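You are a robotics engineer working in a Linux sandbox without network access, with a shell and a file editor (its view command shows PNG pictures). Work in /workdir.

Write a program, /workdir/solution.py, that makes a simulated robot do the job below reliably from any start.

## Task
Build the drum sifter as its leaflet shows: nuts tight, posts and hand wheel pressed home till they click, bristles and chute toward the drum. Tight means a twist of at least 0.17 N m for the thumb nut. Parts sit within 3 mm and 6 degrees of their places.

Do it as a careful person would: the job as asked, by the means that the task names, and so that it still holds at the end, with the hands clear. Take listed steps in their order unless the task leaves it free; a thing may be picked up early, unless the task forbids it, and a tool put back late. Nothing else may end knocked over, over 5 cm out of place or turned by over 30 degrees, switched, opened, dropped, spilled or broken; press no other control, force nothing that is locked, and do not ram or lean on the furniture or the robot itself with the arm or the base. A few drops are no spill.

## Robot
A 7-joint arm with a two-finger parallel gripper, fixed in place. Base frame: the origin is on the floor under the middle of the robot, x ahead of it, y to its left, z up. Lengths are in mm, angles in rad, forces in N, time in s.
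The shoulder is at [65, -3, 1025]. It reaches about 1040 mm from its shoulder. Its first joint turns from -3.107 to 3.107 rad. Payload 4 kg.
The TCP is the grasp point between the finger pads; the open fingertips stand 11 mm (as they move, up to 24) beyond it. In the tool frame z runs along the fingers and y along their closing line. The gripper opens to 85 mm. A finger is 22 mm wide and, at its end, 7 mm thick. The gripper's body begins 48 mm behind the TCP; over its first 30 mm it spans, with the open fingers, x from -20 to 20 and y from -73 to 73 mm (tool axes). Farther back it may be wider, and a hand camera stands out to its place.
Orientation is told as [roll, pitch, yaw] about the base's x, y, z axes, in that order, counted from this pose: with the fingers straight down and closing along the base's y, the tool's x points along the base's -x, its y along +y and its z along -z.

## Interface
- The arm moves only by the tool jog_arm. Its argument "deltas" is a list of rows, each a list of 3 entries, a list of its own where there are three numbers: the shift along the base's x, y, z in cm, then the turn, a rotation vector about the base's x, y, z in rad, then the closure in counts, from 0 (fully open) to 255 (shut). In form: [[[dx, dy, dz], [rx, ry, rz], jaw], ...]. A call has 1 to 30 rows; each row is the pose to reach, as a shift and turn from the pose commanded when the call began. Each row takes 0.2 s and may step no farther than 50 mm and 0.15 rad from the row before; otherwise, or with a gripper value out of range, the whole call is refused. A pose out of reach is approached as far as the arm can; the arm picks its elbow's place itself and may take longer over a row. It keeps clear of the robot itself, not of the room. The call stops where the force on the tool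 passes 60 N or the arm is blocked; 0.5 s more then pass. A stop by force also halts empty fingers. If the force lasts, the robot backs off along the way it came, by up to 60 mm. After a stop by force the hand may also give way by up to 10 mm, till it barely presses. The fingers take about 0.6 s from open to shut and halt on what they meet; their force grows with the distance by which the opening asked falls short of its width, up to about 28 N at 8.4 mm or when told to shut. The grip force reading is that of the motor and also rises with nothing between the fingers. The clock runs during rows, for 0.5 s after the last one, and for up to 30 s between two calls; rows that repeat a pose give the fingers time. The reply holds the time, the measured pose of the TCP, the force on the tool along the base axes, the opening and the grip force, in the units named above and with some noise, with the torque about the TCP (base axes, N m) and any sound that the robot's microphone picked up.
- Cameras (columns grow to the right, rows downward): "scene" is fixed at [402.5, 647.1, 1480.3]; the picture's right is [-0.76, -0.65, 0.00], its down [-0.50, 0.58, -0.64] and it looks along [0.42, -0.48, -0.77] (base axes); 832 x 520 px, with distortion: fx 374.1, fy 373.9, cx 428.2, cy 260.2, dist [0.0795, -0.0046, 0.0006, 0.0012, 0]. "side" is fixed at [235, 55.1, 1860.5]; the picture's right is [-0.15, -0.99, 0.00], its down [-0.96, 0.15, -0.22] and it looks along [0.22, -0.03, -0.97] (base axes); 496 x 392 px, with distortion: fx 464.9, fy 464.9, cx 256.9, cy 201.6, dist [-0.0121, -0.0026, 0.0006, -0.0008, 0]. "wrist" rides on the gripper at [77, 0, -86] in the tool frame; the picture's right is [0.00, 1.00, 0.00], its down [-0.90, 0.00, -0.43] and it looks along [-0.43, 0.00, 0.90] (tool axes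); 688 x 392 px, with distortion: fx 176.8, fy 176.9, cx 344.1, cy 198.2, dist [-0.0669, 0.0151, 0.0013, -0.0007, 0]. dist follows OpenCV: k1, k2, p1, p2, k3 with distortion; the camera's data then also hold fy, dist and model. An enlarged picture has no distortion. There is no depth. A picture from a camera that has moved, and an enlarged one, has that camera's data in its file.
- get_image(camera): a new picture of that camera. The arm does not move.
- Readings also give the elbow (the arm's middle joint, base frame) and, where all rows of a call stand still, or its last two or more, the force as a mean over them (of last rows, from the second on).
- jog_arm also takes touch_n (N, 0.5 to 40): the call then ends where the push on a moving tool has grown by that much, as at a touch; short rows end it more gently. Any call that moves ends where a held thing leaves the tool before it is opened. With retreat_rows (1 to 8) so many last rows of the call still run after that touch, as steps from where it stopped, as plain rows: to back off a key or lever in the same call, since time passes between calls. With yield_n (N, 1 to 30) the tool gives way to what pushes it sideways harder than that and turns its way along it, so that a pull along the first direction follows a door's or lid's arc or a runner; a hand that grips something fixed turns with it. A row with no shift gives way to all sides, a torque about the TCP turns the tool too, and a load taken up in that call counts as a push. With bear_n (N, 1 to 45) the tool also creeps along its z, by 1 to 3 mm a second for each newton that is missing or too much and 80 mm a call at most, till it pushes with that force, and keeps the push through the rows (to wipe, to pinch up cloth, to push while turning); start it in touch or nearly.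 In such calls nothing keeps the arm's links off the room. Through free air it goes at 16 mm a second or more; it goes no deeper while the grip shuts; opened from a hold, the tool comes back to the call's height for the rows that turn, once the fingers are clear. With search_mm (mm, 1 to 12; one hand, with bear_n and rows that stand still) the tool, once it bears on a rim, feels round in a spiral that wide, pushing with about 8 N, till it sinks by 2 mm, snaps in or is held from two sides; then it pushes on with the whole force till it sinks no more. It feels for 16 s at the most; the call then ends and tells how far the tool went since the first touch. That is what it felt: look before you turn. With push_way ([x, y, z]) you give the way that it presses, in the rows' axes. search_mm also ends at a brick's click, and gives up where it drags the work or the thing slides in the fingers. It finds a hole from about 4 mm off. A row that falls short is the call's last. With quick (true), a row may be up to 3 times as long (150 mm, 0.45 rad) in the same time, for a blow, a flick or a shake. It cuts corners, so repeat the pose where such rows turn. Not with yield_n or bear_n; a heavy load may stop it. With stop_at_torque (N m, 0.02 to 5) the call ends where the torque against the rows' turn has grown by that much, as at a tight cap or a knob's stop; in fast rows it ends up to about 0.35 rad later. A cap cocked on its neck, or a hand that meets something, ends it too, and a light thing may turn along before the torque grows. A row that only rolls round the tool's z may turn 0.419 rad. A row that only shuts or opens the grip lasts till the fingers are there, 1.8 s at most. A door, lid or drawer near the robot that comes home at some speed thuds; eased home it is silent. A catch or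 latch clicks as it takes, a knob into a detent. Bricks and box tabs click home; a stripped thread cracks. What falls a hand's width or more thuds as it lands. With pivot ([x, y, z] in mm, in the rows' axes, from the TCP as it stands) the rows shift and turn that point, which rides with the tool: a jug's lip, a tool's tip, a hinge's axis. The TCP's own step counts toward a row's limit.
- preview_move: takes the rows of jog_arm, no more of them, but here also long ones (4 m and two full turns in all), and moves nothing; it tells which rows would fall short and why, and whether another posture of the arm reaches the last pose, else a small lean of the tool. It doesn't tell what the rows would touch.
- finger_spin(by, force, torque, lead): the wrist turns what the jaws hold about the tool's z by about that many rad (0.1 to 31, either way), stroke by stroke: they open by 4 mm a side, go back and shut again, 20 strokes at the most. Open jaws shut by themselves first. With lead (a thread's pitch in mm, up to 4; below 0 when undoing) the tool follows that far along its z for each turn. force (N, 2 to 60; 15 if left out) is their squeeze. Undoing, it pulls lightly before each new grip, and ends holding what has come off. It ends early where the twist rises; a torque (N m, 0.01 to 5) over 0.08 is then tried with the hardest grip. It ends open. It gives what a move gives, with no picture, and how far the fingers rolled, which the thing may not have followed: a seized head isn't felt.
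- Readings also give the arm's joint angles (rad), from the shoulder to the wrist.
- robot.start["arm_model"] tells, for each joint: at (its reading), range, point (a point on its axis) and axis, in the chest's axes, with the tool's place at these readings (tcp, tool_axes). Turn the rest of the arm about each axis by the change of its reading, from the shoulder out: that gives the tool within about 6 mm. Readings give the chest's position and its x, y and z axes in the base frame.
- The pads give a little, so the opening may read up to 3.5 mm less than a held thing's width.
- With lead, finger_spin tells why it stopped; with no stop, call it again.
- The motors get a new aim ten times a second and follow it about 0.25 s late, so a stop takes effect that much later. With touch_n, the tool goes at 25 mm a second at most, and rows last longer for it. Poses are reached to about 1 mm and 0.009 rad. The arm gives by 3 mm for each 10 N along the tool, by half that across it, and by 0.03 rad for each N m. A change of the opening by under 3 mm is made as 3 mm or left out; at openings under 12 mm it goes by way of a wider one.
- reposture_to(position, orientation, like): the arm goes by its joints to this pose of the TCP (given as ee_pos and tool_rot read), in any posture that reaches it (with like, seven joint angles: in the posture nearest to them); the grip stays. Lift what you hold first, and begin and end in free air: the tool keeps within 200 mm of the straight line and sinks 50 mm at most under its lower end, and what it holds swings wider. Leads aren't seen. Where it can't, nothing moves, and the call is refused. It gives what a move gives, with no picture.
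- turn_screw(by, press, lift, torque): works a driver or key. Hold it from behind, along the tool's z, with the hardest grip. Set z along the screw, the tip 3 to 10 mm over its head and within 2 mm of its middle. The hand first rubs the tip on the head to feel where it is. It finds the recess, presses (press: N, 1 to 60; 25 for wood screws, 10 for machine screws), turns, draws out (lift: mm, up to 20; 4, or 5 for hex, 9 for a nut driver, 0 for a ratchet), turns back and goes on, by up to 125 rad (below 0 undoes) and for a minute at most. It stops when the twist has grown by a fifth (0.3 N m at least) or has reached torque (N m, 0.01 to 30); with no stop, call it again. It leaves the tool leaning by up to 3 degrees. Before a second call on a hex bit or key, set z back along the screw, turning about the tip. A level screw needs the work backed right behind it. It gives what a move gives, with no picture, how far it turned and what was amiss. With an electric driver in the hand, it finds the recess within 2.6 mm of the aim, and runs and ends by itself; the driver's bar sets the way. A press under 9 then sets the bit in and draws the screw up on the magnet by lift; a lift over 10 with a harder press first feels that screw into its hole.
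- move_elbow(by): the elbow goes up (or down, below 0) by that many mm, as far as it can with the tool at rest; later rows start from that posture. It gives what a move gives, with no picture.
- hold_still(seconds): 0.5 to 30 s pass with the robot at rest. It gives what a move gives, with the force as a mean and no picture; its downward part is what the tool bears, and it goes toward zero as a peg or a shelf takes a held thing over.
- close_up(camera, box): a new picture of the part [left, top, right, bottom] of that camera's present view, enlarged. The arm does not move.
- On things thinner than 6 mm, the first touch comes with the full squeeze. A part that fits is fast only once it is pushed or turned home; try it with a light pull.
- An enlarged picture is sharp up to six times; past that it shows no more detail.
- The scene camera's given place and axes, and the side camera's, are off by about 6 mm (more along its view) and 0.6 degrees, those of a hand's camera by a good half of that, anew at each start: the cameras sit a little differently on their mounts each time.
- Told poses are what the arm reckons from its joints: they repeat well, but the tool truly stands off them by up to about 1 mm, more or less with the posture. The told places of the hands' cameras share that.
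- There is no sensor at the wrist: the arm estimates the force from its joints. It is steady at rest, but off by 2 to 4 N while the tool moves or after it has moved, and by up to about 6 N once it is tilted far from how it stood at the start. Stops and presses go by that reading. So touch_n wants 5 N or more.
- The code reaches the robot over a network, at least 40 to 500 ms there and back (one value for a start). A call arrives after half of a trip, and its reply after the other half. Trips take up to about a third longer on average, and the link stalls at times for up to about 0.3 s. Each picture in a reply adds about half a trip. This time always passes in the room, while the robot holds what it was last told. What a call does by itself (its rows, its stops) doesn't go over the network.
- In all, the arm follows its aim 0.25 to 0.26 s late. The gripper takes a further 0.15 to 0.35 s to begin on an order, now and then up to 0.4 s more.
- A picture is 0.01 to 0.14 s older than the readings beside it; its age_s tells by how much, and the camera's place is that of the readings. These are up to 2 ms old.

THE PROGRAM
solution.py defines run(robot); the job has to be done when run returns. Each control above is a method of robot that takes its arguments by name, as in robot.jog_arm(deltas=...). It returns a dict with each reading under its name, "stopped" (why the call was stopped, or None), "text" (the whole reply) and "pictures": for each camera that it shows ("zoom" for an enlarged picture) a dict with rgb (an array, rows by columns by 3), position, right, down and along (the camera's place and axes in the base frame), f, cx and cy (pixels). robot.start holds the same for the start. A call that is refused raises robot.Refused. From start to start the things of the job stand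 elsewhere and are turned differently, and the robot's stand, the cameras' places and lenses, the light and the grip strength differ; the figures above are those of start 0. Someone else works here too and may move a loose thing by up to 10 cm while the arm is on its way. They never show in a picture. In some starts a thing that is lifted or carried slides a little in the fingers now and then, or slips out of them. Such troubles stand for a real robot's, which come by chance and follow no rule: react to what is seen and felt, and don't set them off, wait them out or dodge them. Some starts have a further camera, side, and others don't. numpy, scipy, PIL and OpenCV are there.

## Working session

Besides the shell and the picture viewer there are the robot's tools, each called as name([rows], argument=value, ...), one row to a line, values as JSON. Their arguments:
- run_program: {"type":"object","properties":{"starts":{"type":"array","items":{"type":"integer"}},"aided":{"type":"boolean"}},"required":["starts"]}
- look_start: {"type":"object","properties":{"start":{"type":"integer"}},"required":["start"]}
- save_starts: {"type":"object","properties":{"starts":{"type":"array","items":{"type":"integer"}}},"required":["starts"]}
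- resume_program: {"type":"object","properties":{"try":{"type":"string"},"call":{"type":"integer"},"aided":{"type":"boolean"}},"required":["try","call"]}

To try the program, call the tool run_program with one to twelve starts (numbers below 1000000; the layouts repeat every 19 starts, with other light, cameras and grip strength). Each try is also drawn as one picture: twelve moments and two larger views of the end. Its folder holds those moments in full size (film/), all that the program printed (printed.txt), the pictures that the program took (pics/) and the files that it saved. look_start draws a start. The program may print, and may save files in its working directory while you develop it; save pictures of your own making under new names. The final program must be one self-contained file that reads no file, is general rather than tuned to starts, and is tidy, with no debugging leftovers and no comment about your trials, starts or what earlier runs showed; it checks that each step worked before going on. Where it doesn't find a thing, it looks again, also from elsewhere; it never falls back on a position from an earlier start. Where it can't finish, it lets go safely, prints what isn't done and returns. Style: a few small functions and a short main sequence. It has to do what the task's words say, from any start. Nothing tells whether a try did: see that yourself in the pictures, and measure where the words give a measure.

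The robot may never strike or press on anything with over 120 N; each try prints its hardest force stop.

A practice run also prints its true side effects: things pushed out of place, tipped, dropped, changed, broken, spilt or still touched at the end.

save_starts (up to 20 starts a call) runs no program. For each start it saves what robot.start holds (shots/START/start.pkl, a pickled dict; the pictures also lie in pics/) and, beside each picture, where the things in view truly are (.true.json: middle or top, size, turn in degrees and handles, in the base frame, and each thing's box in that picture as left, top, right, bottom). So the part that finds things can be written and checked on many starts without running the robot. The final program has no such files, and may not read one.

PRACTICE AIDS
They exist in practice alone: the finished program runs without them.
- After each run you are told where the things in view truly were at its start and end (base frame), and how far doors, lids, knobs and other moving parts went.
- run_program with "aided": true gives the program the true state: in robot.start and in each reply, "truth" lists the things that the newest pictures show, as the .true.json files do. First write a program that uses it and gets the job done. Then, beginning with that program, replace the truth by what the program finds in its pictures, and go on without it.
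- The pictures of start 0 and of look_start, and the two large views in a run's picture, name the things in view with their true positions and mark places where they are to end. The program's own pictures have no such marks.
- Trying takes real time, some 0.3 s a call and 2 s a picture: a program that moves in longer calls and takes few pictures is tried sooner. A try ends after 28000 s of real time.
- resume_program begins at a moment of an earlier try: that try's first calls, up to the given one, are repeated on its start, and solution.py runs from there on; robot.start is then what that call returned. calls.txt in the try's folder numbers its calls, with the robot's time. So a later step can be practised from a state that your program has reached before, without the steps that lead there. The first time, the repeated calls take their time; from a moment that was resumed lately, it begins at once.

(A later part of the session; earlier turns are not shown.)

```bash
cd /workdir && sed -n 1100,1470p solution.py
```

```text
    Kind('wheel', WHEEL, [shift(141, 0, 112) @ turn(y=pi / 2)], ROUND, grips((0, 0, 16), 0, 48, (8, 5, 2)), 31,
         way=(-1, 0, 0), last_nudge=(0, 0, 1.5)),
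    Kind('post', POST, [shift(x, y, PLATE) for x, y in SOCKETS], ROUND,
         grips((0, 0, 110), 0, 14, (20, 12, 4)) + grips((0, 0, 80), 0, 14, (0, -2.5), 10)
         + [grip for z in (15, 40, 60, 125) for grip in grips((0, 0, z), 0, 14, (4, 1), abs(z - 72))], 28),
    Kind('brush', BRUSH, [shift(0, 68, 156)], about(shift(z=9), steps_about('y', 2)),
         [grip for x in (0, -24, 24) for grip in grips((x, 0, 9), 0, 18, (-2.8,), abs(x) / 6)]
         + [grip for x in (-67.5, 67.5) for grip in grips((x, 0, 9), 0, 18, (5, 2), 12)], 22, last_nudge=(0, -2.5, -1.5)),
    Kind('hopper', HOPPER, [shift(-108, 0, 166)], np.eye(4)[None],
         grips((0, 0, 26), pi / 2, 56, (12, 6)) + grips((0, 0, 26), 0, 58, (12, 6), 12), 22, last_nudge=(2.5, 0, -1.5))]


def reach_costs(bench, relief, poses, grips, gap, rise):
    """The cost of each grip at each of the part's poses."""
    tools = product(poses, [grip.tool for grip in grips])
    widths = np.tile([grip.width for grip in grips], len(poses))
    lean = np.arccos(-tools[:, 2, 2].clip(-1, 1))
    costs = 8 * lean ** 2 + BAN * (lean > 1.07)
    costs += np.maximum(bench.awkward(tools), bench.awkward(within_reach(shift(z=rise) @ tools)))
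    for width in set(widths[costs < BAN]):
        chosen = (widths == width) & (costs < BAN)
        cloud = hand(min(width + 2 * gap, OPEN)).cloud
        body = cloud[cloud[:, 2] < -45]
        costs[chosen] += relief.crowding(tools[chosen], np.r_[cloud, hand(width).cloud[:400]])
        costs[chosen] += 25 * relief.depths(tools[chosen], np.r_[body, body - 28 * UP], relief.margins[-1:])[0].clip(0)
    return costs.reshape(len(poses), -1)


def places(bench, part):
    """The poses in which the part is in its place, and no cost for any of them."""
    return bench.base.pose @ part.place @ part.kind.twins, 0


def parking(bench, part):
    """Poses on the clear spot, at rest or about to tip upright, and costs that favour the upright and the uncrowded."""
    size = np.ptp(part.shape.corners, axis=0)
    x, y = (size[1::-1] / size[2] / 2).clip(0, 0.26)
    poses = product(ROUND, [*RESTS, turn(x), turn(-x), turn(0, y), turn(0, -y)])
    poses[:, :3, 3] = np.c_[bench.spot[:2] - middles(part.shape, poses)[:, :2], bench.table - lowest(part.shape, poses)]
    upright = (poses[:, 2, :3] @ part.kind.twins[:, :3, 2].T).max(1)
    crowding = bench.relief(part).crowding(shift(z=5) @ poses, part.shape.cloud[::4])
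    return poses, ((1 - upright) * RANDOM.uniform(240, 300, len(poses)) + crowding)[:, None]


def plan(bench, part, aim, grips, whim):
    """The best grip to take the part from where it is to one of the aim's poses; a whim varies the choice."""
    poses, (goals, extra), own = part.pose @ part.kind.twins, aim(bench, part), np.array([grip.cost for grip in grips])
    relief = bench.relief(part, tray=np.clip(lowest(part.shape, part.pose) - bench.table, 0, TRAY))
    taking = np.concatenate([
        reach_costs(bench, relief, poses, [grip._replace(tool=grip.tool @ skew) for grip in grips], 6, 80)
        + (200 + 40 * own) * norm(rotvec(skew)) for skew in SKEWS])
    taking += whim * RANDOM.random(taking.shape)
    leaving = reach_costs(bench, bench.relief(part), goals, grips, 3.5, part.kind.entry) + extra
    misses = sum(norm([place_of(grip.tool) - miss for grip in grips], axis=1) < 35 for miss in part.misses)
    costs = taking.min(0) + leaving.min(0) + own + 15 * misses
    best = costs.argmin()
    skew, twin = divmod(taking[:, best].argmin(), len(poses))
    return Plan(costs[best], poses[twin], grips[best], SKEWS[skew], aim)


def best_goal(bench, aim):
    """Of the aim's poses, the best one for the part as it is held; None if there is no room for the hand."""
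    part, grip = bench.held, Grip(inv(bench.hold), bench.span, 0)
    goals, extra = aim(bench, part)
    costs = reach_costs(bench, bench.relief(part), goals, [grip], 3.5, part.kind.entry) + extra
    costs = costs[:, 0] + norm(rotvec(goals @ inv(bench.arm.pose @ bench.hold)), axis=1)
    return goals[costs.argmin()] if costs.min() < BAN else None


def fitting_grips(part):
    """Nuts are turned about the tool's axis, and the wide grip would catch a keeper's stand."""
    suits = {NUT: lambda grip: grip.tool[2, 2] < -0.99, KEEPER: lambda grip: grip.width < 40}.get(part.shape, bool)
    return list(filter(suits, part.kind.grips))


# ---------------------------------------------------------------- handling a part

def holding(bench):
    return abs(bench.arm.width - bench.span + 1) < 4 and bench.arm.width > 1.5 and 'left' not in bench.arm.stopped


def pick(bench, part, move):
    """Checks from right above that the part is still there, and grips it."""
    arm, shape, bench.move = bench.arm, part.shape, move
    arm.grip(bench.span + 12)
    if not bench.travel(shift(z=60) @ move.pose @ move.grip.tool @ move.skew @ shift(z=-25)):
        return False
    view = bench.glance(part, part.middle, shape.radius + 35)
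    pose = refine(shape, move.pose, [view], [1.5, 1.5, 1, 0, 0, 1 / shape.radius], reaches=(10, 6, 3, 2))
    if support(shape, pose, [view], 0.6) < 0.28:
        return False
    part.pose, tool = pose, pose @ move.grip.tool @ move.skew
    arrived = arm.slide(tool @ shift(z=-25), 15, touch_n=10) and arm.slide(tool, 5, touch_n=8)
    if arrived or norm(place_of(arm.pose) - place_of(tool)) < 3:
        arm.grip(0)
        if holding(bench):
            bench.held, bench.hold = part, move.skew @ shift(y=-place_of(inv(arm.pose) @ tool)[1]) @ inv(arm.pose) @ pose
            return True
        part.misses.append(place_of(move.grip.tool))
    for side in (-1, 1):  # something may be in a finger's way there
        x, y = (place_of(arm.pose, (0, side * (bench.span / 2 + 9), 20))[:2] - Relief.CORNER).astype(int)
        bench.clutter[y - 4:y + 5, x - 4:x + 5] += 40
    release(bench, 12)
    return False


def release(bench, gap=7):
    """Opens a little and backs off. A part that has slipped out on its way is reckoned to lie on the table below."""
    arm, part = bench.arm, bench.held
    if part:
        part.pose, bench.held = arm.pose @ bench.hold, None
        if not holding(bench) and norm(offset(bench, part)[:2]) > part.kind.entry / 2:
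            part.pose = shift(z=bench.table - lowest(part.shape, part.pose)) @ part.pose
    arm.grip(bench.span + gap)
    arm.follow([*line(arm.pose, arm.pose @ shift(z=-30), 10), shift(z=20) @ arm.pose @ shift(z=-30)])


def measure_hold(bench):
    """Measures how the part sits in the fingers; true where the picture leaves no doubt."""
    part, tool = bench.held, bench.arm.pose
    view = bench.glance(part, middles(part.shape, tool @ bench.hold), part.shape.radius + 25)
    pose, score = find_held(part.shape, part.pose, view, tool @ shift(z=fingertip(bench.span) - 8), rotvec(bench.move.skew))
    if score > 0.12:
        bench.hold = inv(tool) @ pose
    return score > 0.42


def present(bench):
    """Holds the part low over the clear spot, ready to be set down, and measures it against the bare table."""
    arm, shape = bench.arm, bench.held.shape
    for _ in range(3):
        goal = best_goal(bench, parking)
        if goal is None:
            goal = shift(*bench.spot) @ DOWN @ bench.hold
            goal = shift(z=bench.table - lowest(shape, goal)) @ goal
        target = goal @ inv(bench.hold)
        arrived = bench.travel(shift(z=35) @ target)
        if not holding(bench):
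            return
        measure_hold(bench)
        if arrived and norm(rotvec(target @ bench.hold @ inv(goal))) < 0.15:
            arm.slide(shift(z=20) @ goal @ inv(bench.hold), 8)
            return


def align(bench):
    """Brings the held part before its place, by pictures of both. Returns the tool's target, if it gets there."""
    arm, part, off = bench.arm, bench.held, np.inf
    back = shift(*-bench.base.pose[:3, :3] @ part.kind.way * part.kind.entry)
    for attempt in range(5):
        if off > 2:
            goal = best_goal(bench, places) if holding(bench) else None
            if goal is None or not bench.travel(shift(z=15) @ back @ goal @ inv(bench.hold)):
                return None
            place, target = inv(bench.base.pose) @ goal, goal @ inv(bench.hold)
        if not holding(bench):
            return None
        base = bench.track_base((place_of(arm.pose) + middles(part.shape, target @ bench.hold)) / 2)
        if base is None and not attempt:
            bench.locate_base()
            continue
        sure = measure_hold(bench)
        change = inv(target) @ (bench.base.pose if base is None else base) @ place @ inv(bench.hold)
        target, off = target @ change, max(norm(place_of(change)) / 2.5, norm(rotvec(change)) / 0.04)
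        if off > 2 and not sure:
            present(bench)
        elif off <= 2 and arm.slide(back @ target, 8) and attempt and off < 1:
            return target
    return target if off <= 2 else None


def advance(arm, target, way, force, step=2.5):
    """Goes on along the way till it touches; tells how far short of the target it is."""
    arm.slide(shift(*way * 4) @ target, step, touch_n=force)
    return (place_of(target) - place_of(arm.pose)) @ way


def lay(bench, target, way, slack=2.5):
    """Brings the part to within a slack of the target; where it catches, feels for the way on."""
    arm = bench.arm
    for spiral in (2.5, 4, 0):
        if advance(arm, target, way, 6, 2) < (slack if spiral else max(slack, 6.5)):
            return True
        if spiral and holding(bench):
            arm.feel(way, 8, spiral)
            target = shift(*way * ((place_of(target) - place_of(arm.pose)) @ way)) @ arm.pose
    return False


def click(bench, target, way):
    """Presses the part home, ever harder, till it clicks."""
    arm, clicks = bench.arm, bench.arm.clicks
    if not lay(bench, target, way, 7):
        return False
    for _ in range(10):
        if arm.clicks == clicks and (place_of(arm.pose) - place_of(target)) @ way < 7:
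            arm.slide(shift(*way * 2.5) @ arm.pose, 1)
    bench.held.mounted = arm.clicks > clicks
    return True


def screw(bench, target, way):
    """Sets the nut on its thread and spins it tight."""
    arm, nut = bench.arm, bench.held
    if not lay(bench, target, way, 9):
        return False
    station = [*place_of(arm.pose)[:2], (bench.base.pose @ nut.place)[2, 3] + 6 + fingertip(bench.span)]
    bench.held, nut.pose = None, bench.base.pose @ nut.place
    for _ in range(7):
        arm.note(arm.robot.finger_spin(by=21, force=20, torque=0.25, lead=1))
        nut.mounted = 'twist' in arm.stopped
        if nut.mounted or arm.width < bench.span:
            break
        arm.grip(bench.span + 10)
        arm.raise_elbow()
        arm.slide(shift(*station - place_of(arm.pose)) @ arm.pose, 3, touch_n=6)
    return True


FASTENED = {NUT: screw, WHEEL: click, POST: click}


def fit_in(bench, short):
    """Puts the held part in its place; short is how far it has to go if it is part of the way in already."""
    arm, part = bench.arm, bench.held
    way = bench.base.pose[:3, :3] @ part.kind.way
    for attempt in range(3):
        target = align(bench) if attempt or short is None else shift(*way * short) @ arm.pose
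        if target is None or part.shape is NUT and bench.hold[2, 2] > -0.99:
            return False
        if FASTENED.get(part.shape, lay)(bench, target, way):
            if part.kind.last_nudge:
                arm.slide(shift(*(bench.base.pose @ part.place)[:3, :3] @ part.kind.last_nudge) @ arm.pose, 0.6)
            return True
        arm.slide(shift(*-way * part.kind.entry) @ target, 5, touch_n=8)
        if holding(bench):
            present(bench)
    return False


def park(bench):
    """Sets the held part down on the clear spot, or failing that right below."""
    present(bench)
    if holding(bench):
        drop = lowest(bench.held.shape, bench.arm.pose @ bench.hold) - bench.table
        advance(bench.arm, shift(z=-3 - drop) @ bench.arm.pose, -UP, 5, 1.5)


def drags(bench, part):
    """Ways to slide the part, the easiest first: the shift, and the pose in which the shut fingers press on its top."""
    relief, cloud, options = bench.relief(part), apply(part.pose, part.shape.cloud), []
    top = shift(*cloud[norm(cloud - part.middle - 200 * UP, axis=1).argmin()]) @ turn(*rotvec(bench.base.pose))
    leans = [shift(y=y) @ turn(a, b) for y in (-4, 4) for a in np.arange(-2, 3) / 10 for b in (-0.3, 0, 0.3)]
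    outward = turn(z=np.arctan2(*(part.middle - SHOULDER)[1::-1]))
    stretches = [shift(*place_of(top)) @ outward @ shift(6) @ turn(a) @ turn(y=-b) for a in (-0.4, 0.4) for b in (0.6, 0.9)]
    tools = product([*top @ np.array(leans), *stretches], ROUND @ DOWN @ shift(z=-fingertip(0)))
    for way in (top @ ROUND[::2])[:, :3, 0]:
        costs = 30 * (1 + tools[:, 2, 2])
        for length in (0, 14, 28, 50, 75, 100, 130, 160, 200, 245, 290, 335):
            step = shift(*way * length)
            costs += (relief.crowding(step @ tools, hand(0).cloud) + bench.awkward(step @ tools)) / 4
            if costs.min() > BAN / 4 or length and relief.crowding(shift(z=4) @ step[None], cloud)[0] > BAN:
                break
            options += [(costs.min() + length / 3, step, tools[costs.argmin()])] * (length > 0)
    return [option[1:] for option in sorted(options, key=lambda option: option[0])]


def drag(bench, part):
    """Slides a part that the fingers can't get round to where they can."""
    arm, pose = bench.arm, part.pose
    for step, tool in drags(bench, part):
        part.pose = step @ pose
        freed, part.pose = plan(bench, part, parking, part.kind.grips, 0).cost < 500, pose
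        if freed:
            arm.grip(0)
            if bench.travel(shift(z=30) @ tool) and advance(arm, shift(z=-3) @ tool, -UP, 6, 2) < 10:
                arm.follow(line(arm.pose, step @ arm.pose, 4), bear_n=6, push_way=[0, 0, -1])
                part.pose = step @ pose
            arm.slide(shift(z=40) @ arm.pose, 5)
            return


# ---------------------------------------------------------------- the job

def offset(bench, part):
    """How far the part is from its place: across its way in, short along it, and by angle."""
    poses = inv(bench.base.pose) @ part.pose @ part.kind.twins
    axis = {NUT: 2, POST: 2, WHEEL: 2, DRUM: 0}.get(part.shape)
    angles = norm(rotvec(inv(part.place) @ poses), axis=1) if axis is None else np.arccos(
        (poses[:, :3, axis] @ part.place[:3, axis]).clip(-1, 1))
    error = middles(part.shape, part.place) - middles(part.shape, poses[angles.argmin()])
    short = error @ part.kind.way
    return norm(error - short * part.kind.way), short, angles.min()


def choose_move(bench, part, attempt, started):
    """Straight to the part's place, or first to the clear spot where that is much easier."""
    direct = plan(bench, part, places, fitting_grips(part), attempt)
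    parked = attempt and norm(part.middle[:2] - bench.spot[:2]) < 50
    if direct.cost < (BAN if started or parked else 45):
        return direct
    detour = plan(bench, part, parking, part.kind.grips, attempt)
    return detour if detour.cost + 30 < direct.cost else direct


def handle(bench, part, attempt):
    """Checks whether the part is in its place; if not, takes it there or a step on the way."""
    across, short, angle = offset(bench, part)
    bench.spot = part.middle if bench.spot is None else bench.spot
    slack = 2.7 if part.shape in (LONG_PAN, SHORT_PAN) else 4.5  # the others are centred by pins or slots
    part.mounted = part.shape not in FASTENED and across < slack and -6 < short < 3 and angle < 0.07 + attempt / 400
    if part.mounted:
        return
    started = part.shape in FASTENED and across < 4 and short < part.kind.entry and angle < 0.2
    move = choose_move(bench, part, attempt, started)
    if move.cost > BAN and not started:
        drag(bench, part)
    if move.cost > BAN or started and move.aim is parking or not pick(bench, part, move):
        return
    if not started:
        bench.arm.slide(shift(z=35) @ bench.arm.pose, 8)
    placed = holding(bench) and move.aim is places and fit_in(bench, short if started else None)
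    if holding(bench) and not placed:
        park(bench)
    release(bench)


def install(bench, part):
    """Keeps at one part till it is seen, heard or felt to be in its place."""
    for attempt in range(14):
        try:
            if not bench.locate(part):
                return False
            if not attempt:
                bench.note_cradle(part)
            handle(bench, part, attempt)
        except bench.arm.robot.Refused as refusal:
            print('Refused:', refusal)
            if bench.held:
                park(bench)
            release(bench)
        if part.mounted:
            part.pose = bench.base.pose @ part.place
            return True
    return False


def survey(bench):
    """Finds the base and the parts, the largest first."""
    for _ in range(3):
        pictures = bench.sweep()
        if bench.find_base(pictures):
            bench.parts = [Part(kind, place) for kind in KIT for place in kind.places]
            bench.find_parts(pictures, sorted(bench.parts, key=lambda part: -part.shape.radius * (part.shape is not POST)))
            for part in bench.parts:
                bench.note_cradle(part)
            return True
    return False


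def run(robot):
    bench = Bench(Arm(robot))
    if not survey(bench):
        print('Not done: the base was not found.')
        return
    for part in bench.parts:
        if not install(bench, part):
            print(f'Not done: the {part.kind.name} and all after it.')
            break
    bench.arm.slide(shift(z=1050 - bench.arm.pose[2, 3]) @ bench.arm.pose, 40)
```

```bash
cd /workdir && cp -r src /tmp/src_035 && cp solution.py /tmp/solution_035.py && md5sum solution.py
```

```text
7e6ed1927d88d739cd2d9e1875147187  solution.py
```

run_program(starts=[300,301,302,303,304,305,306], aided=false)

```text
start 300: the program ran to its end; ended at 2129 s after 721 calls; force stops 0; side effects: none; picture: runs/035_start300/film.png
truly, at the start (base frame, mm): long catch pan middle [351.0, 151.0, 755.0], turned -171.0 degrees; short catch pan middle [339.0, 25.0, 755.0], turned -91.0 degrees; drum stand middle [532.0, 471.0, 799.0], turned -85.0 degrees; axle keeper middle [542.0, 371.0, 755.0], turned -85.0 degrees; drum stand middle [537.0, 421.0, 799.0], turned -85.0 degrees; axle keeper middle [651.0, 510.0, 746.0], turned -2.0 degrees; mesh drum middle [351.0, -174.0, 802.0], turned 179.0 degrees; drum brush middle [502.0, -156.0, 758.0], turned -90.0 degrees; feed hopper middle [337.0, 355.0, 787.0], turned 0.0 degrees; thumb nut middle [647.0, 345.0, 747.0], turned -161.0 degrees; thumb nut middle [742.0, 360.0, 747.0], turned -159.0 degrees; thumb nut middle [703.0, 424.0, 747.0], turned 141.0 degrees; thumb nut middle [340.0, 463.0, 747.0], turned -155.0 degrees; hand wheel middle [516.0, -301.0, 753.0], turned 164.0 degrees; metal post middle [608.0, -105.0, 824.0], turned -90.0 degrees; metal post middle [608.0, -155.0, 824.0], turned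 -90.0 degrees
truly, at the end (base frame, mm): long catch pan middle [522.0, 129.0, 774.0], turned 90.0 degrees; short catch pan middle [522.0, 24.0, 773.0], turned 90.0 degrees; drum stand middle [520.0, 214.0, 808.0], turned -90.0 degrees; axle keeper middle [522.0, -26.0, 864.0], turned -89.0 degrees; drum stand middle [521.0, -26.0, 808.0], turned -90.0 degrees; axle keeper middle [521.0, 214.0, 864.0], turned -90.0 degrees; mesh drum middle [521.0, 84.0, 852.0], turned -180.0 degrees; drum brush middle [575.0, 95.0, 905.0], turned -90.0 degrees; feed hopper middle [520.0, 201.0, 907.0], turned -90.0 degrees; thumb nut middle [548.0, 214.0, 877.0], turned 164.0 degrees; thumb nut middle [548.0, -26.0, 877.0], turned 109.0 degrees; thumb nut middle [494.0, -26.0, 877.0], turned 91.0 degrees; thumb nut middle [494.0, 214.0, 877.0], turned -118.0 degrees; hand wheel middle [522.0, -59.0, 852.0], turned -180.0 degrees; metal post middle [589.0, 34.0, 833.0], turned -11.0 degrees; metal post middle [581.0, 214.0, 833.0], turned -125.0 degrees

start 301: the program ran to its end; ended at 1708 s after 547 calls; force stops 0; side effects: none; picture: runs/035_start301/film.png
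truly, at the start (base frame, mm): long catch pan middle [266.0, 362.0, 755.0], turned -111.0 degrees; short catch pan middle [344.0, 270.0, 755.0], turned -47.0 degrees; drum stand middle [218.0, 716.0, 799.0], turned -43.0 degrees; axle keeper middle [306.0, 620.0, 755.0], turned -135.0 degrees; drum stand middle [254.0, 681.0, 799.0], turned -43.0 degrees; axle keeper middle [215.0, 808.0, 746.0], turned 153.0 degrees; mesh drum middle [486.0, 124.0, 802.0], turned -142.0 degrees; drum brush middle [603.0, 221.0, 758.0], turned 145.0 degrees; feed hopper middle [110.0, 526.0, 787.0], turned 45.0 degrees; thumb nut middle [179.0, 575.0, 756.0], turned -109.0 degrees; thumb nut middle [39.0, 690.0, 747.0], turned -119.0 degrees; thumb nut middle [27.0, 512.0, 747.0], turned -84.0 degrees; thumb nut middle [233.0, 597.0, 756.0], turned 139.0 degrees; hand wheel middle [707.0, 129.0, 752.0], turned 94.0 degrees; metal post middle [646.0, 356.0, 824.0], turned -45.0 degrees; metal post middle [681.0, 320.0, 824.0], turned -45.0 degrees
truly, at the end (base frame, mm): long catch pan middle [419.0, 465.0, 773.0], turned 135.0 degrees; short catch pan middle [495.0, 388.0, 773.0], turned 135.0 degrees; drum stand middle [361.0, 525.0, 808.0], turned -45.0 degrees; axle keeper middle [360.0, 524.0, 864.0], turned 135.0 degrees; drum stand middle [530.0, 354.0, 808.0], turned -45.0 degrees; axle keeper middle [530.0, 354.0, 864.0], turned 135.0 degrees; mesh drum middle [453.0, 432.0, 852.0], turned -135.0 degrees; drum brush middle [603.0, 221.0, 758.0], turned 145.0 degrees; feed hopper middle [110.0, 526.0, 787.0], turned 45.0 degrees; thumb nut middle [342.0, 505.0, 877.0], turned -134.0 degrees; thumb nut middle [380.0, 543.0, 877.0], turned -142.0 degrees; thumb nut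 middle [549.0, 373.0, 877.0], turned -122.0 degrees; thumb nut middle [511.0, 335.0, 877.0], turned 105.0 degrees; hand wheel middle [553.0, 330.0, 852.0], turned 45.0 degrees; metal post middle [646.0, 356.0, 824.0], turned -45.0 degrees; metal post middle [681.0, 320.0, 824.0], turned -45.0 degrees
Not done: the post and all after it.

start 302: the program ran to its end; ended at 1918 s after 621 calls; force stops 0; side effects: none; picture: runs/035_start302/film.png
truly, at the start (base frame, mm): long catch pan middle [387.0, 114.0, 755.0], turned -59.0 degrees; short catch pan middle [391.0, -36.0, 755.0], turned -98.0 degrees; drum stand middle [605.0, 405.0, 799.0], turned -90.0 degrees; axle keeper middle [695.0, 477.0, 746.0], turned -17.0 degrees; drum stand middle [605.0, 355.0, 799.0], turned -90.0 degrees; axle keeper middle [569.0, 279.0, 755.0], turned -119.0 degrees; mesh drum middle [374.0, -238.0, 802.0], turned -180.0 degrees; drum brush middle [533.0, -227.0, 758.0], turned -98.0 degrees; feed hopper middle [391.0, 311.0, 787.0], turned 4.0 degrees; thumb nut middle [322.0, 298.0, 747.0], turned 32.0 degrees; thumb nut middle [517.0, 490.0, 747.0], turned 155.0 degrees; thumb nut middle [733.0, 290.0, 747.0], turned -107.0 degrees; thumb nut middle [424.0, 464.0, 747.0], turned 69.0 degrees; hand wheel middle [685.0, -359.0, 752.0], turned 3.0 degrees; metal post middle [658.0, -155.0, 824.0], turned -90.0 degrees; metal post middle [658.0, -205.0, 824.0], turned -90.0 degrees
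truly, at the end (base frame, mm): long catch pan middle [574.0, 81.0, 773.0], turned 90.0 degrees; short catch pan middle [575.0, -25.0, 773.0], turned 90.0 degrees; drum stand middle [574.0, 165.0, 808.0], turned -90.0 degrees; axle keeper middle [574.0, 166.0, 864.0], turned -90.0 degrees; drum stand middle [576.0, -74.0, 808.0], turned -90.0 degrees; axle keeper middle [576.0, -75.0, 864.0], turned -90.0 degrees; mesh drum middle [575.0, 35.0, 852.0], turned -180.0 degrees; drum brush middle [629.0, 44.0, 905.0], turned -90.0 degrees; feed hopper middle [575.0, 152.0, 907.0], turned -90.0 degrees; thumb nut middle [547.0, 165.0, 877.0], turned 10.0 degrees; thumb nut middle [602.0, -75.0, 877.0], turned 136.0 degrees; thumb nut middle [548.0, -75.0, 877.0], turned 144.0 degrees; thumb nut middle [601.0, 165.0, 877.0], turned 60.0 degrees; hand wheel middle [576.0, -108.0, 852.0], turned -180.0 degrees; metal post middle [642.0, 105.0, 833.0], turned -99.0 degrees; metal post middle [514.0, 165.0, 833.0], turned 13.0 degrees

start 303: the program ran to its end; ended at 2013 s after 658 calls; force stops 0; side effects: none; picture: runs/035_start303/film.png
truly, at the start (base frame, mm): long catch pan middle [190.0, 372.0, 755.0], turned -41.0 degrees; short catch pan middle [272.0, 277.0, 755.0], turned -40.0 degrees; drum stand middle [141.0, 714.0, 799.0], turned -45.0 degrees; axle keeper middle [276.0, 654.0, 755.0], turned -167.0 degrees; drum stand middle [177.0, 679.0, 799.0], turned -45.0 degrees; axle keeper middle [213.0, 857.0, 746.0], turned -24.0 degrees; mesh drum middle [436.0, 86.0, 802.0], turned -139.0 degrees; drum brush middle [517.0, 221.0, 758.0], turned -46.0 degrees; feed hopper middle [58.0, 489.0, 787.0], turned 45.0 degrees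; thumb nut middle [235.0, 569.0, 756.0], turned 128.0 degrees; thumb nut middle [40.0, 414.0, 747.0], turned 14.0 degrees; thumb nut middle [107.0, 634.0, 756.0], turned 134.0 degrees; thumb nut middle [98.0, 532.0, 747.0], turned 141.0 degrees; hand wheel middle [704.0, 371.0, 752.0], turned 110.0 degrees; metal post middle [558.0, 331.0, 824.0], turned -46.0 degrees; metal post middle [593.0, 295.0, 824.0], turned -46.0 degrees
truly, at the end (base frame, mm): long catch pan middle [348.0, 464.0, 773.0], turned 135.0 degrees; short catch pan middle [423.0, 389.0, 773.0], turned 135.0 degrees; drum stand middle [289.0, 525.0, 808.0], turned -45.0 degrees; axle keeper middle [459.0, 354.0, 864.0], turned 135.0 degrees; drum stand middle [459.0, 353.0, 808.0], turned -45.0 degrees; axle keeper middle [288.0, 524.0, 864.0], turned -45.0 degrees; mesh drum middle [381.0, 432.0, 852.0], turned -135.0 degrees; drum brush middle [413.0, 477.0, 905.0], turned -45.0 degrees; feed hopper middle [298.0, 515.0, 907.0], turned -45.0 degrees; thumb nut middle [270.0, 504.0, 877.0], turned -172.0 degrees; thumb nut middle [308.0, 543.0, 877.0], turned 0.0 degrees; thumb nut middle [440.0, 335.0, 877.0], turned 114.0 degrees; thumb nut middle [478.0, 373.0, 877.0], turned 115.0 degrees; hand wheel middle [482.0, 330.0, 852.0], turned 45.0 degrees; metal post middle [465.0, 445.0, 833.0], turned 29.0 degrees; metal post middle [380.0, 529.0, 833.0], turned 35.0 degrees

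start 304: the program ran to its end; ended at 1844 s after 599 calls; force stops 0; side effects: none; picture: runs/035_start304/film.png
truly, at the start (base frame, mm): long catch pan middle [416.0, 143.0, 755.0], turned -88.0 degrees; short catch pan middle [380.0, -1.0, 755.0], turned 108.0 degrees; drum stand middle [605.0, 405.0, 799.0], turned -90.0 degrees; axle keeper middle [724.0, 336.0, 746.0], turned 101.0 degrees; drum stand middle [605.0, 355.0, 799.0], turned -90.0 degrees; axle keeper middle [506.0, 329.0, 755.0], turned -12.0 degrees; mesh drum middle [376.0, -233.0, 802.0], turned 176.0 degrees; drum brush middle [552.0, -206.0, 758.0], turned -90.0 degrees; feed hopper middle [405.0, 331.0, 784.0], turned -8.0 degrees; thumb nut middle [430.0, 452.0, 747.0], turned -25.0 degrees; thumb nut middle [509.0, 398.0, 756.0], turned -110.0 degrees; thumb nut middle [730.0, 419.0, 747.0], turned 61.0 degrees; thumb nut middle [767.0, 241.0, 747.0], turned 94.0 degrees; hand wheel middle [563.0, -371.0, 752.0], turned -48.0 degrees; metal post middle [658.0, -155.0, 824.0], turned -90.0 degrees; metal post middle [658.0, -205.0, 824.0], turned -90.0 degrees
truly, at the end (base frame, mm): long catch pan middle [574.0, 82.0, 773.0], turned -90.0 degrees; short catch pan middle [574.0, -24.0, 773.0], turned -90.0 degrees; drum stand middle [574.0, 166.0, 808.0], turned -90.0 degrees; axle keeper middle [575.0, -75.0, 864.0], turned 90.0 degrees; drum stand middle [574.0, -75.0, 808.0], turned -90.0 degrees; axle keeper middle [575.0, 166.0, 864.0], turned 90.0 degrees; mesh drum middle [574.0, 35.0, 852.0], turned -180.0 degrees; drum brush middle [629.0, 46.0, 905.0], turned -90.0 degrees; feed hopper middle [574.0, 152.0, 907.0], turned -90.0 degrees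; thumb nut middle [548.0, 165.0, 877.0], turned -49.0 degrees; thumb nut middle [602.0, 165.0, 877.0], turned -121.0 degrees; thumb nut middle [602.0, -75.0, 877.0], turned -69.0 degrees; thumb nut middle [548.0, -75.0, 877.0], turned 74.0 degrees; hand wheel middle [575.0, -107.0, 852.0], turned 0.0 degrees; metal post middle [515.0, 165.0, 833.0], turned -135.0 degrees; metal post middle [643.0, -15.0, 833.0], turned -144.0 degrees

start 305: the program ran to its end; ended at 2189 s after 784 calls; force stops 1, the hardest at 60 N; side effects: none; picture: runs/035_start305/film.png
truly, at the start (base frame, mm): long catch pan middle [360.0, 275.0, 755.0], turned -90.0 degrees; short catch pan middle [371.0, 136.0, 755.0], turned -178.0 degrees; drum stand middle [555.0, 555.0, 799.0], turned -90.0 degrees; axle keeper middle [643.0, 657.0, 746.0], turned -109.0 degrees; drum stand middle [555.0, 505.0, 799.0], turned -90.0 degrees; axle keeper middle [535.0, 647.0, 746.0], turned 139.0 degrees; mesh drum middle [356.0, -77.0, 802.0], turned 180.0 degrees; drum brush middle [457.0, -55.0, 756.0], turned 92.0 degrees; feed hopper middle [330.0, 437.0, 787.0], turned 8.0 degrees; thumb nut middle [396.0, 383.0, 750.0], turned 157.0 degrees; thumb nut middle [423.0, 457.0, 756.0], turned 36.0 degrees; thumb nut middle [737.0, 504.0, 747.0], turned -140.0 degrees; thumb nut middle [486.0, 442.0, 756.0], turned -122.0 degrees; hand wheel middle [715.0, -75.0, 752.0], turned 180.0 degrees; metal post middle [608.0, -5.0, 824.0], turned -90.0 degrees; metal post middle [608.0, -55.0, 824.0], turned -90.0 degrees
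truly, at the end (base frame, mm): long catch pan middle [524.0, 231.0, 774.0], turned -90.0 degrees; short catch pan middle [525.0, 125.0, 773.0], turned -90.0 degrees; drum stand middle [525.0, 315.0, 808.0], turned -90.0 degrees; axle keeper middle [525.0, 315.0, 864.0], turned 90.0 degrees; drum stand middle [524.0, 75.0, 808.0], turned -90.0 degrees; axle keeper middle [524.0, 74.0, 864.0], turned 90.0 degrees; mesh drum middle [525.0, 184.0, 852.0], turned 180.0 degrees; drum brush middle [579.0, 194.0, 904.0], turned -90.0 degrees; feed hopper middle [525.0, 302.0, 907.0], turned -90.0 degrees; thumb nut middle [552.0, 75.0, 877.0], turned 44.0 degrees; thumb nut middle [498.0, 315.0, 877.0], turned 20.0 degrees; thumb nut middle [498.0, 75.0, 877.0], turned 137.0 degrees; thumb nut middle [552.0, 315.0, 877.0], turned -150.0 degrees; hand wheel middle [525.0, 42.0, 852.0], turned 0.0 degrees; metal post middle [593.0, 254.0, 833.0], turned 3.0 degrees; metal post middle [593.0, 134.0, 833.0], turned -15.0 degrees

start 306: the program ran to its end; ended at 2252 s after 712 calls; force stops 0; side effects: none; picture: runs/035_start306/film.png
truly, at the start (base frame, mm): long catch pan middle [173.0, 364.0, 755.0], turned -148.0 degrees; short catch pan middle [298.0, 292.0, 755.0], turned -39.0 degrees; drum stand middle [141.0, 714.0, 799.0], turned -45.0 degrees; axle keeper middle [225.0, 809.0, 746.0], turned -109.0 degrees; drum stand middle [177.0, 679.0, 799.0], turned -45.0 degrees; axle keeper middle [327.0, 766.0, 746.0], turned 85.0 degrees; mesh drum middle [436.0, 102.0, 802.0], turned -144.0 degrees; drum brush middle [626.0, 161.0, 758.0], turned 162.0 degrees; feed hopper middle [67.0, 480.0, 787.0], turned 44.0 degrees; thumb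 nut middle [26.0, 725.0, 747.0], turned 150.0 degrees; thumb nut middle [120.0, 562.0, 756.0], turned 111.0 degrees; thumb nut middle [-30.0, 583.0, 747.0], turned 3.0 degrees; thumb nut middle [204.0, 252.0, 747.0], turned 165.0 degrees; hand wheel middle [738.0, 388.0, 752.0], turned 168.0 degrees; metal post middle [552.0, 338.0, 824.0], turned -43.0 degrees; metal post middle [589.0, 304.0, 824.0], turned -43.0 degrees
truly, at the end (base frame, mm): long catch pan middle [349.0, 464.0, 774.0], turned 136.0 degrees; short catch pan middle [425.0, 389.0, 773.0], turned 135.0 degrees; drum stand middle [291.0, 524.0, 808.0], turned -45.0 degrees; axle keeper middle [290.0, 524.0, 864.0], turned -45.0 degrees; drum stand middle [460.0, 354.0, 808.0], turned -45.0 degrees; axle keeper middle [460.0, 354.0, 864.0], turned 135.0 degrees; mesh drum middle [383.0, 432.0, 852.0], turned -135.0 degrees; drum brush middle [413.0, 477.0, 905.0], turned -45.0 degrees; feed hopper middle [300.0, 515.0, 907.0], turned -45.0 degrees; thumb nut middle [441.0, 334.0, 877.0], turned 131.0 degrees; thumb nut middle [271.0, 504.0, 877.0], turned 86.0 degrees; thumb nut middle [310.0, 543.0, 877.0], turned -13.0 degrees; thumb nut middle [479.0, 373.0, 877.0], turned 149.0 degrees; hand wheel middle [484.0, 331.0, 852.0], turned 45.0 degrees; metal post middle [466.0, 444.0, 833.0], turned 62.0 degrees; metal post middle [248.0, 481.0, 833.0], turned 45.0 degrees
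```

```bash
cd /workdir && ls runs/035_start301 && cat runs/035_start301/printed.txt && tail -150 runs/035_start301/calls.txt | cut -c1-150 | awk 'NR%1==0' | head -60; ls runs/035_start301/pics | wc -l; ls runs/035_start301/pics | tail -5; cat dev/debug.py | head -120
```

```text
calls.txt
film
film.png
pics
printed.txt
solution.py
Not done: the post and all after it.
398 1476.4 s close_up
399 1476.7 s close_up
400 1478.7 s jog_arm
401 1478.8 s close_up
402 1479.1 s close_up
403 1480.5 s jog_arm
404 1483.4 s jog_arm
405 1486.6 s jog_arm
406 1487.6 s jog_arm
407 1488.8 s jog_arm
408 1490.1 s jog_arm
409 1491.7 s jog_arm
410 1493.8 s move_elbow
411 1496.5 s jog_arm
412 1496.6 s close_up
413 1502.0 s jog_arm
414 1502.1 s close_up
415 1504.6 s move_elbow
416 1507.3 s jog_arm
417 1507.5 s close_up
418 1512.0 s jog_arm
419 1512.2 s close_up
420 1515.6 s jog_arm
421 1515.7 s close_up
422 1521.0 s jog_arm
423 1521.2 s close_up
424 1525.7 s jog_arm
425 1525.9 s close_up
426 1528.5 s jog_arm
427 1534.7 s jog_arm
428 1534.8 s close_up
429 1536.7 s jog_arm
430 1536.9 s close_up
431 1538.6 s jog_arm
432 1538.7 s close_up
433 1540.6 s jog_arm
434 1540.7 s close_up
435 1541.7 s move_elbow
436 1543.6 s jog_arm
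437 1543.7 s close_up
438 1544.7 s move_elbow
439 1546.5 s jog_arm
440 1546.7 s close_up
441 1548.3 s move_elbow
442 1550.1 s jog_arm
443 1550.2 s close_up
444 1552.2 s move_elbow
445 1554.0 s jog_arm
446 1554.2 s close_up
447 1555.2 s move_elbow
448 1561.4 s jog_arm
449 1561.5 s close_up
450 1563.2 s jog_arm
451 1563.4 s close_up
452 1565.1 s jog_arm
453 1565.2 s close_up
454 1566.9 s jog_arm
455 1567.0 s close_up
456 1568.8 s jog_arm
457 1568.9 s close_up
382
592_zoom.png
595_zoom.json
595_zoom.png
597_zoom.json
597_zoom.png


# ---- development aids
import pickle, time, traceback, re, resource
LIMIT = 99
_L = dict(n=0, t=0, lines=[], t0=time.time(), ims=[], quiet=False)
def _f(a):
    if isinstance(a, np.ndarray) and a.shape == (4, 4):
        return '<%.1f %.1f %.1f | %.3f %.3f %.3f>' % (*a[:3, 3], *rotvec(a))
    if isinstance(a, (float, np.floating)): return '%.3g' % a
    if isinstance(a, np.ndarray): return str(a.round(1).tolist())
    return str(a)
def log(*a):
    with open('log.txt', 'a') as f: f.write('%5.0f ' % _L['t'] + ' '.join(map(_f, a)) + '\n')
def note_time(): log('real', round(time.time() - _L['t0']), 'cpu', round(time.process_time()), 'MB', resource.getrusage(0).ru_maxrss // 1024)
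def log_reply(r):
    _L['t'] = r['time_s']; _L['n'] += 1
    ex = [l for l in r['text'].split('\n') if l and not l.startswith(('time_s', 'ee_pos', 'tool_rot', 'force:', 'moment:', 'gripper_width', 'grip_force', 'joint', 'elbow', 'chest', 'mean force'))]
    who = [f.name for f in traceback.extract_stack()[-7:-2] if f.name not in ('follow', 'run', 'install', 'slide')][-2:]
    log('  .', '/'.join(who), r['ee_pos'], 'F', r['force'], 'w', r['gripper_width'], 'q', np.array(r['joint angles'])[[2, 4, 5, 6]], ' '.join(ex).replace('; the commanded pose is now the measured one', '').replace(": the force on the tool changed by as much as was asked; the commanded pose now lies on the row's line, as far along as the tool got", ' TOUCH').replace('the tool went since the first touch', 'went')[:230] if _L['n'] > 1 else '')
def _draw(v, pairs, tag):
    im = np.ascontiguousarray(v.rgb[:, :, ::-1])
    for (sh, T), col in zip(pairs, [(0, 255, 0), (0, 0, 255), (255, 0, 255)]):
        if T is None: continue
        for u in outline(sh, v, inv(v.camera) @ T)[1]: cv2.circle(im, tuple(np.round(u * 16).astype(int)), 9, col, -1, cv2.LINE_AA, 4)
    k = len(_L['ims']); _L['ims'].append(k)
    cv2.putText(im, f'{k} {tag}', (3, 18), 0, .65, (0, 0, 0), 4); cv2.putText(im, f'{k} {tag}', (3, 18), 0, .65, (255, 255, 255), 1)
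    cv2.imwrite('d%03d.jpg' % k, im, [cv2.IMWRITE_JPEG_QUALITY, 88])
    return k
def _name(t): return t.kind.name if hasattr(t, 'kind') else 'base'
def _slim(v): return dict(rgb=v.rgb, f=v.f, middle=v.middle, told=v.told, camera=v.camera, screens=v.screens.astype('f4'), fingers=v.fingers)
def log_found(thing, found, views, reach):
    best = max(found[::-1], key=lambda f: f[1]); ks = []
    if reach:
        ks = [_draw(v, [(thing.shape, best[0])], '%s %s %.2f' % (_name(thing), _f(reach), best[1])) for v in views]
        pickle.dump(dict(name=_name(thing), was=thing.pose, found=found, views=[_slim(v) for v in views]), open('v%03d.pkl' % ks[0], 'wb'))
    d = '' if thing.pose is None or best[0] is None else middles(thing.shape, best[0]) - thing.middle
    log('found', _name(thing), reach, [round(float(f[1]), 2) for f in found], best[0], 'moved', d, 'pics', ks)
def log_hold(shape, T, view, pads, found):
    b = int(np.argmax([f[1] for f in found])); name = [k.name for k in KIT if k.shape is shape][0]
    k = _draw(view, [(shape, found[b][0])], 'hold %s %.2f' % (name, found[b][1]))
    pickle.dump(dict(name=name, was=T, found=found, pads=pads, views=[_slim(view)]), open('v%03d.pkl' % k, 'wb'))
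    log('hold', b, '%.2f/%.2f' % (found[0][1], max(f[1] for f in found[1:])), inv(pads) @ found[b][0] @ inv(T) @ pads, 'pic', k)
_STARTS = [[270.4, 372.0, 990.1], [133.3, 439.5, 1017.4], [276.7, 386.4, 1008.4], [435.9, 175.4, 995.2], [267.8, 359.8, 1058.6], [483.6, 249.0, 1055.0], [162.5, 429.8, 1057.1], [234.8, 378.4, 1085.1], [459.3, 26.4, 1032.0], [469.8, 43.4, 1089.0], [473.1, -41.2, 1035.8], [520.1, 55.9, 988.2], [278.5, 415.4, 1044.2], [510.9, 23.4, 1032.8], [535.3, 55.6, 1020.3], [273.3, 355.6, 1029.1], [75.0, 453.7, 992.0], [366.1, 371.0, 1008.5], [122.5, 443.1, 1071.8]]
ONLY = {}
def skipped(bench, part):
    if FAST and not hasattr(bench, 'fast'):
        bench.fast = bench.arm.robot.finger_spin
        bench.arm.robot.finger_spin = lambda **k: {**bench.fast(**{**k, 'by': 2}), 'stopped': 'twist'}
    k = int(norm(np.array(_STARTS) - bench.arm.robot.start['ee_pos'], axis=1).argmin())
    if FAILED & NEEDS.get(part.kind.name, set()): return True
    return k in ONLY and part.kind.name.split()[-1] not in ONLY[k]
def log_plan(part, cost, grip, pose, goal, skew):
    a, b = pose @ grip.tool, goal @ grip.tool
    log('plan', cost, 'skew', skew, 'w', grip.width, 'gc', grip.cost, 'lean', np.degrees(np.arccos(-np.clip([a[2, 2], b[2, 2]], -1, 1))), 'q', posture(np.array([a, b]))[:, 2:])
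def keep(name, views): pickle.dump([_slim(v) for v in views], open(name + '.pkl', 'wb'))
def keep_survey(bench, pictures):
    pickle.dump(dict(pictures=pictures, mount=bench.mount, wood=bench.wood, base=bench.base.pose, leaflet=bench.leaflet.pose, clutter=bench.clutter.astype('u1'), camera=bench.arm.camera,
                     parts=[(p.kind.name, p.pose) for p in bench.parts]), open('survey.pkl', 'wb'))
TRUTH = False
def finish_log(bench):
    for k in range(4 * TRUTH): log_truth(bench.arm.robot); bench.arm.note(bench.arm.robot.hold_still(seconds=30))
    note_time(); print('robot s', round(_L['t']), 'real', round(time.time() - _L['t0']))
def log_truth(robot, names=('brush', 'hopper')):
    r = robot.get_image(camera='wrist')
    log('truth', [(t['name'].split()[-1], t['centre'], t['tilt']) for t in r.get('truth', []) if t['name'].split()[-1] in names])
def log_path(bench, path):
    if bench.held:
        poses = inv(bench.base.pose) @ path @ bench.hold
        log('path', len(path), 'h', lowest(bench.held.shape, poses).round()[::2].astype(int).tolist(), 'xy', middles(bench.held.shape, poses)[[0, len(path) // 2, -1], :2].round().astype(int).tolist())

LATEST, FAST = 99, False
DROP, FAILED, _RNG = 0, set(), np.random.default_rng()
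NEEDS = dict(drum={'stand'}, keeper={'stand'}, nut={'stand', 'keeper'}, wheel={'stand', 'drum', 'keeper'}, brush={'post'}, hopper={'post'})
_travel = Bench.travel
def _dropping(self, target):
    part, arm = self.held, self.arm
    if DROP and part and getattr(part, 'last_move', None) is not self.move:
        part.last_move, part.drops = self.move, getattr(part, 'drops', 0)
        if _RNG.random() < (DROP.get(part.kind.name, 0) if isinstance(DROP, dict) else DROP) / (1 + 2 * part.drops):
            part.drops += 1
            arm.straighten()
            def cut(poses, **o):
                del arm.follow
                k = int(_RNG.integers(1, min(LATEST, len(poses) - 1))); T = inv(self.base.pose) @ poses[k] @ self.hold
                log('DROP', part.kind.name, '%d/%d' % (k, len(poses)), 'at', middles(part.shape, T)[:2], 'h', lowest(part.shape, T))
                if k > 25: arm.follow(poses[:k - 24]); poses = poses[k - 25:]; k = 25
                opened = int(np.clip(255 * (1 - (self.span + 22) / OPEN), 0, 255))
                arm.note(arm.robot.jog_arm(deltas=[[*arm.way_to(T), arm.closure if i < k - 1 else opened] for i, T in enumerate([*poses[:k + 1], poses[k], poses[k]])]))
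                arm.grip(0); arm.stopped = 'left'
                return False
            arm.follow = cut
    return _travel(self, target)
Bench.travel = _dropping
```

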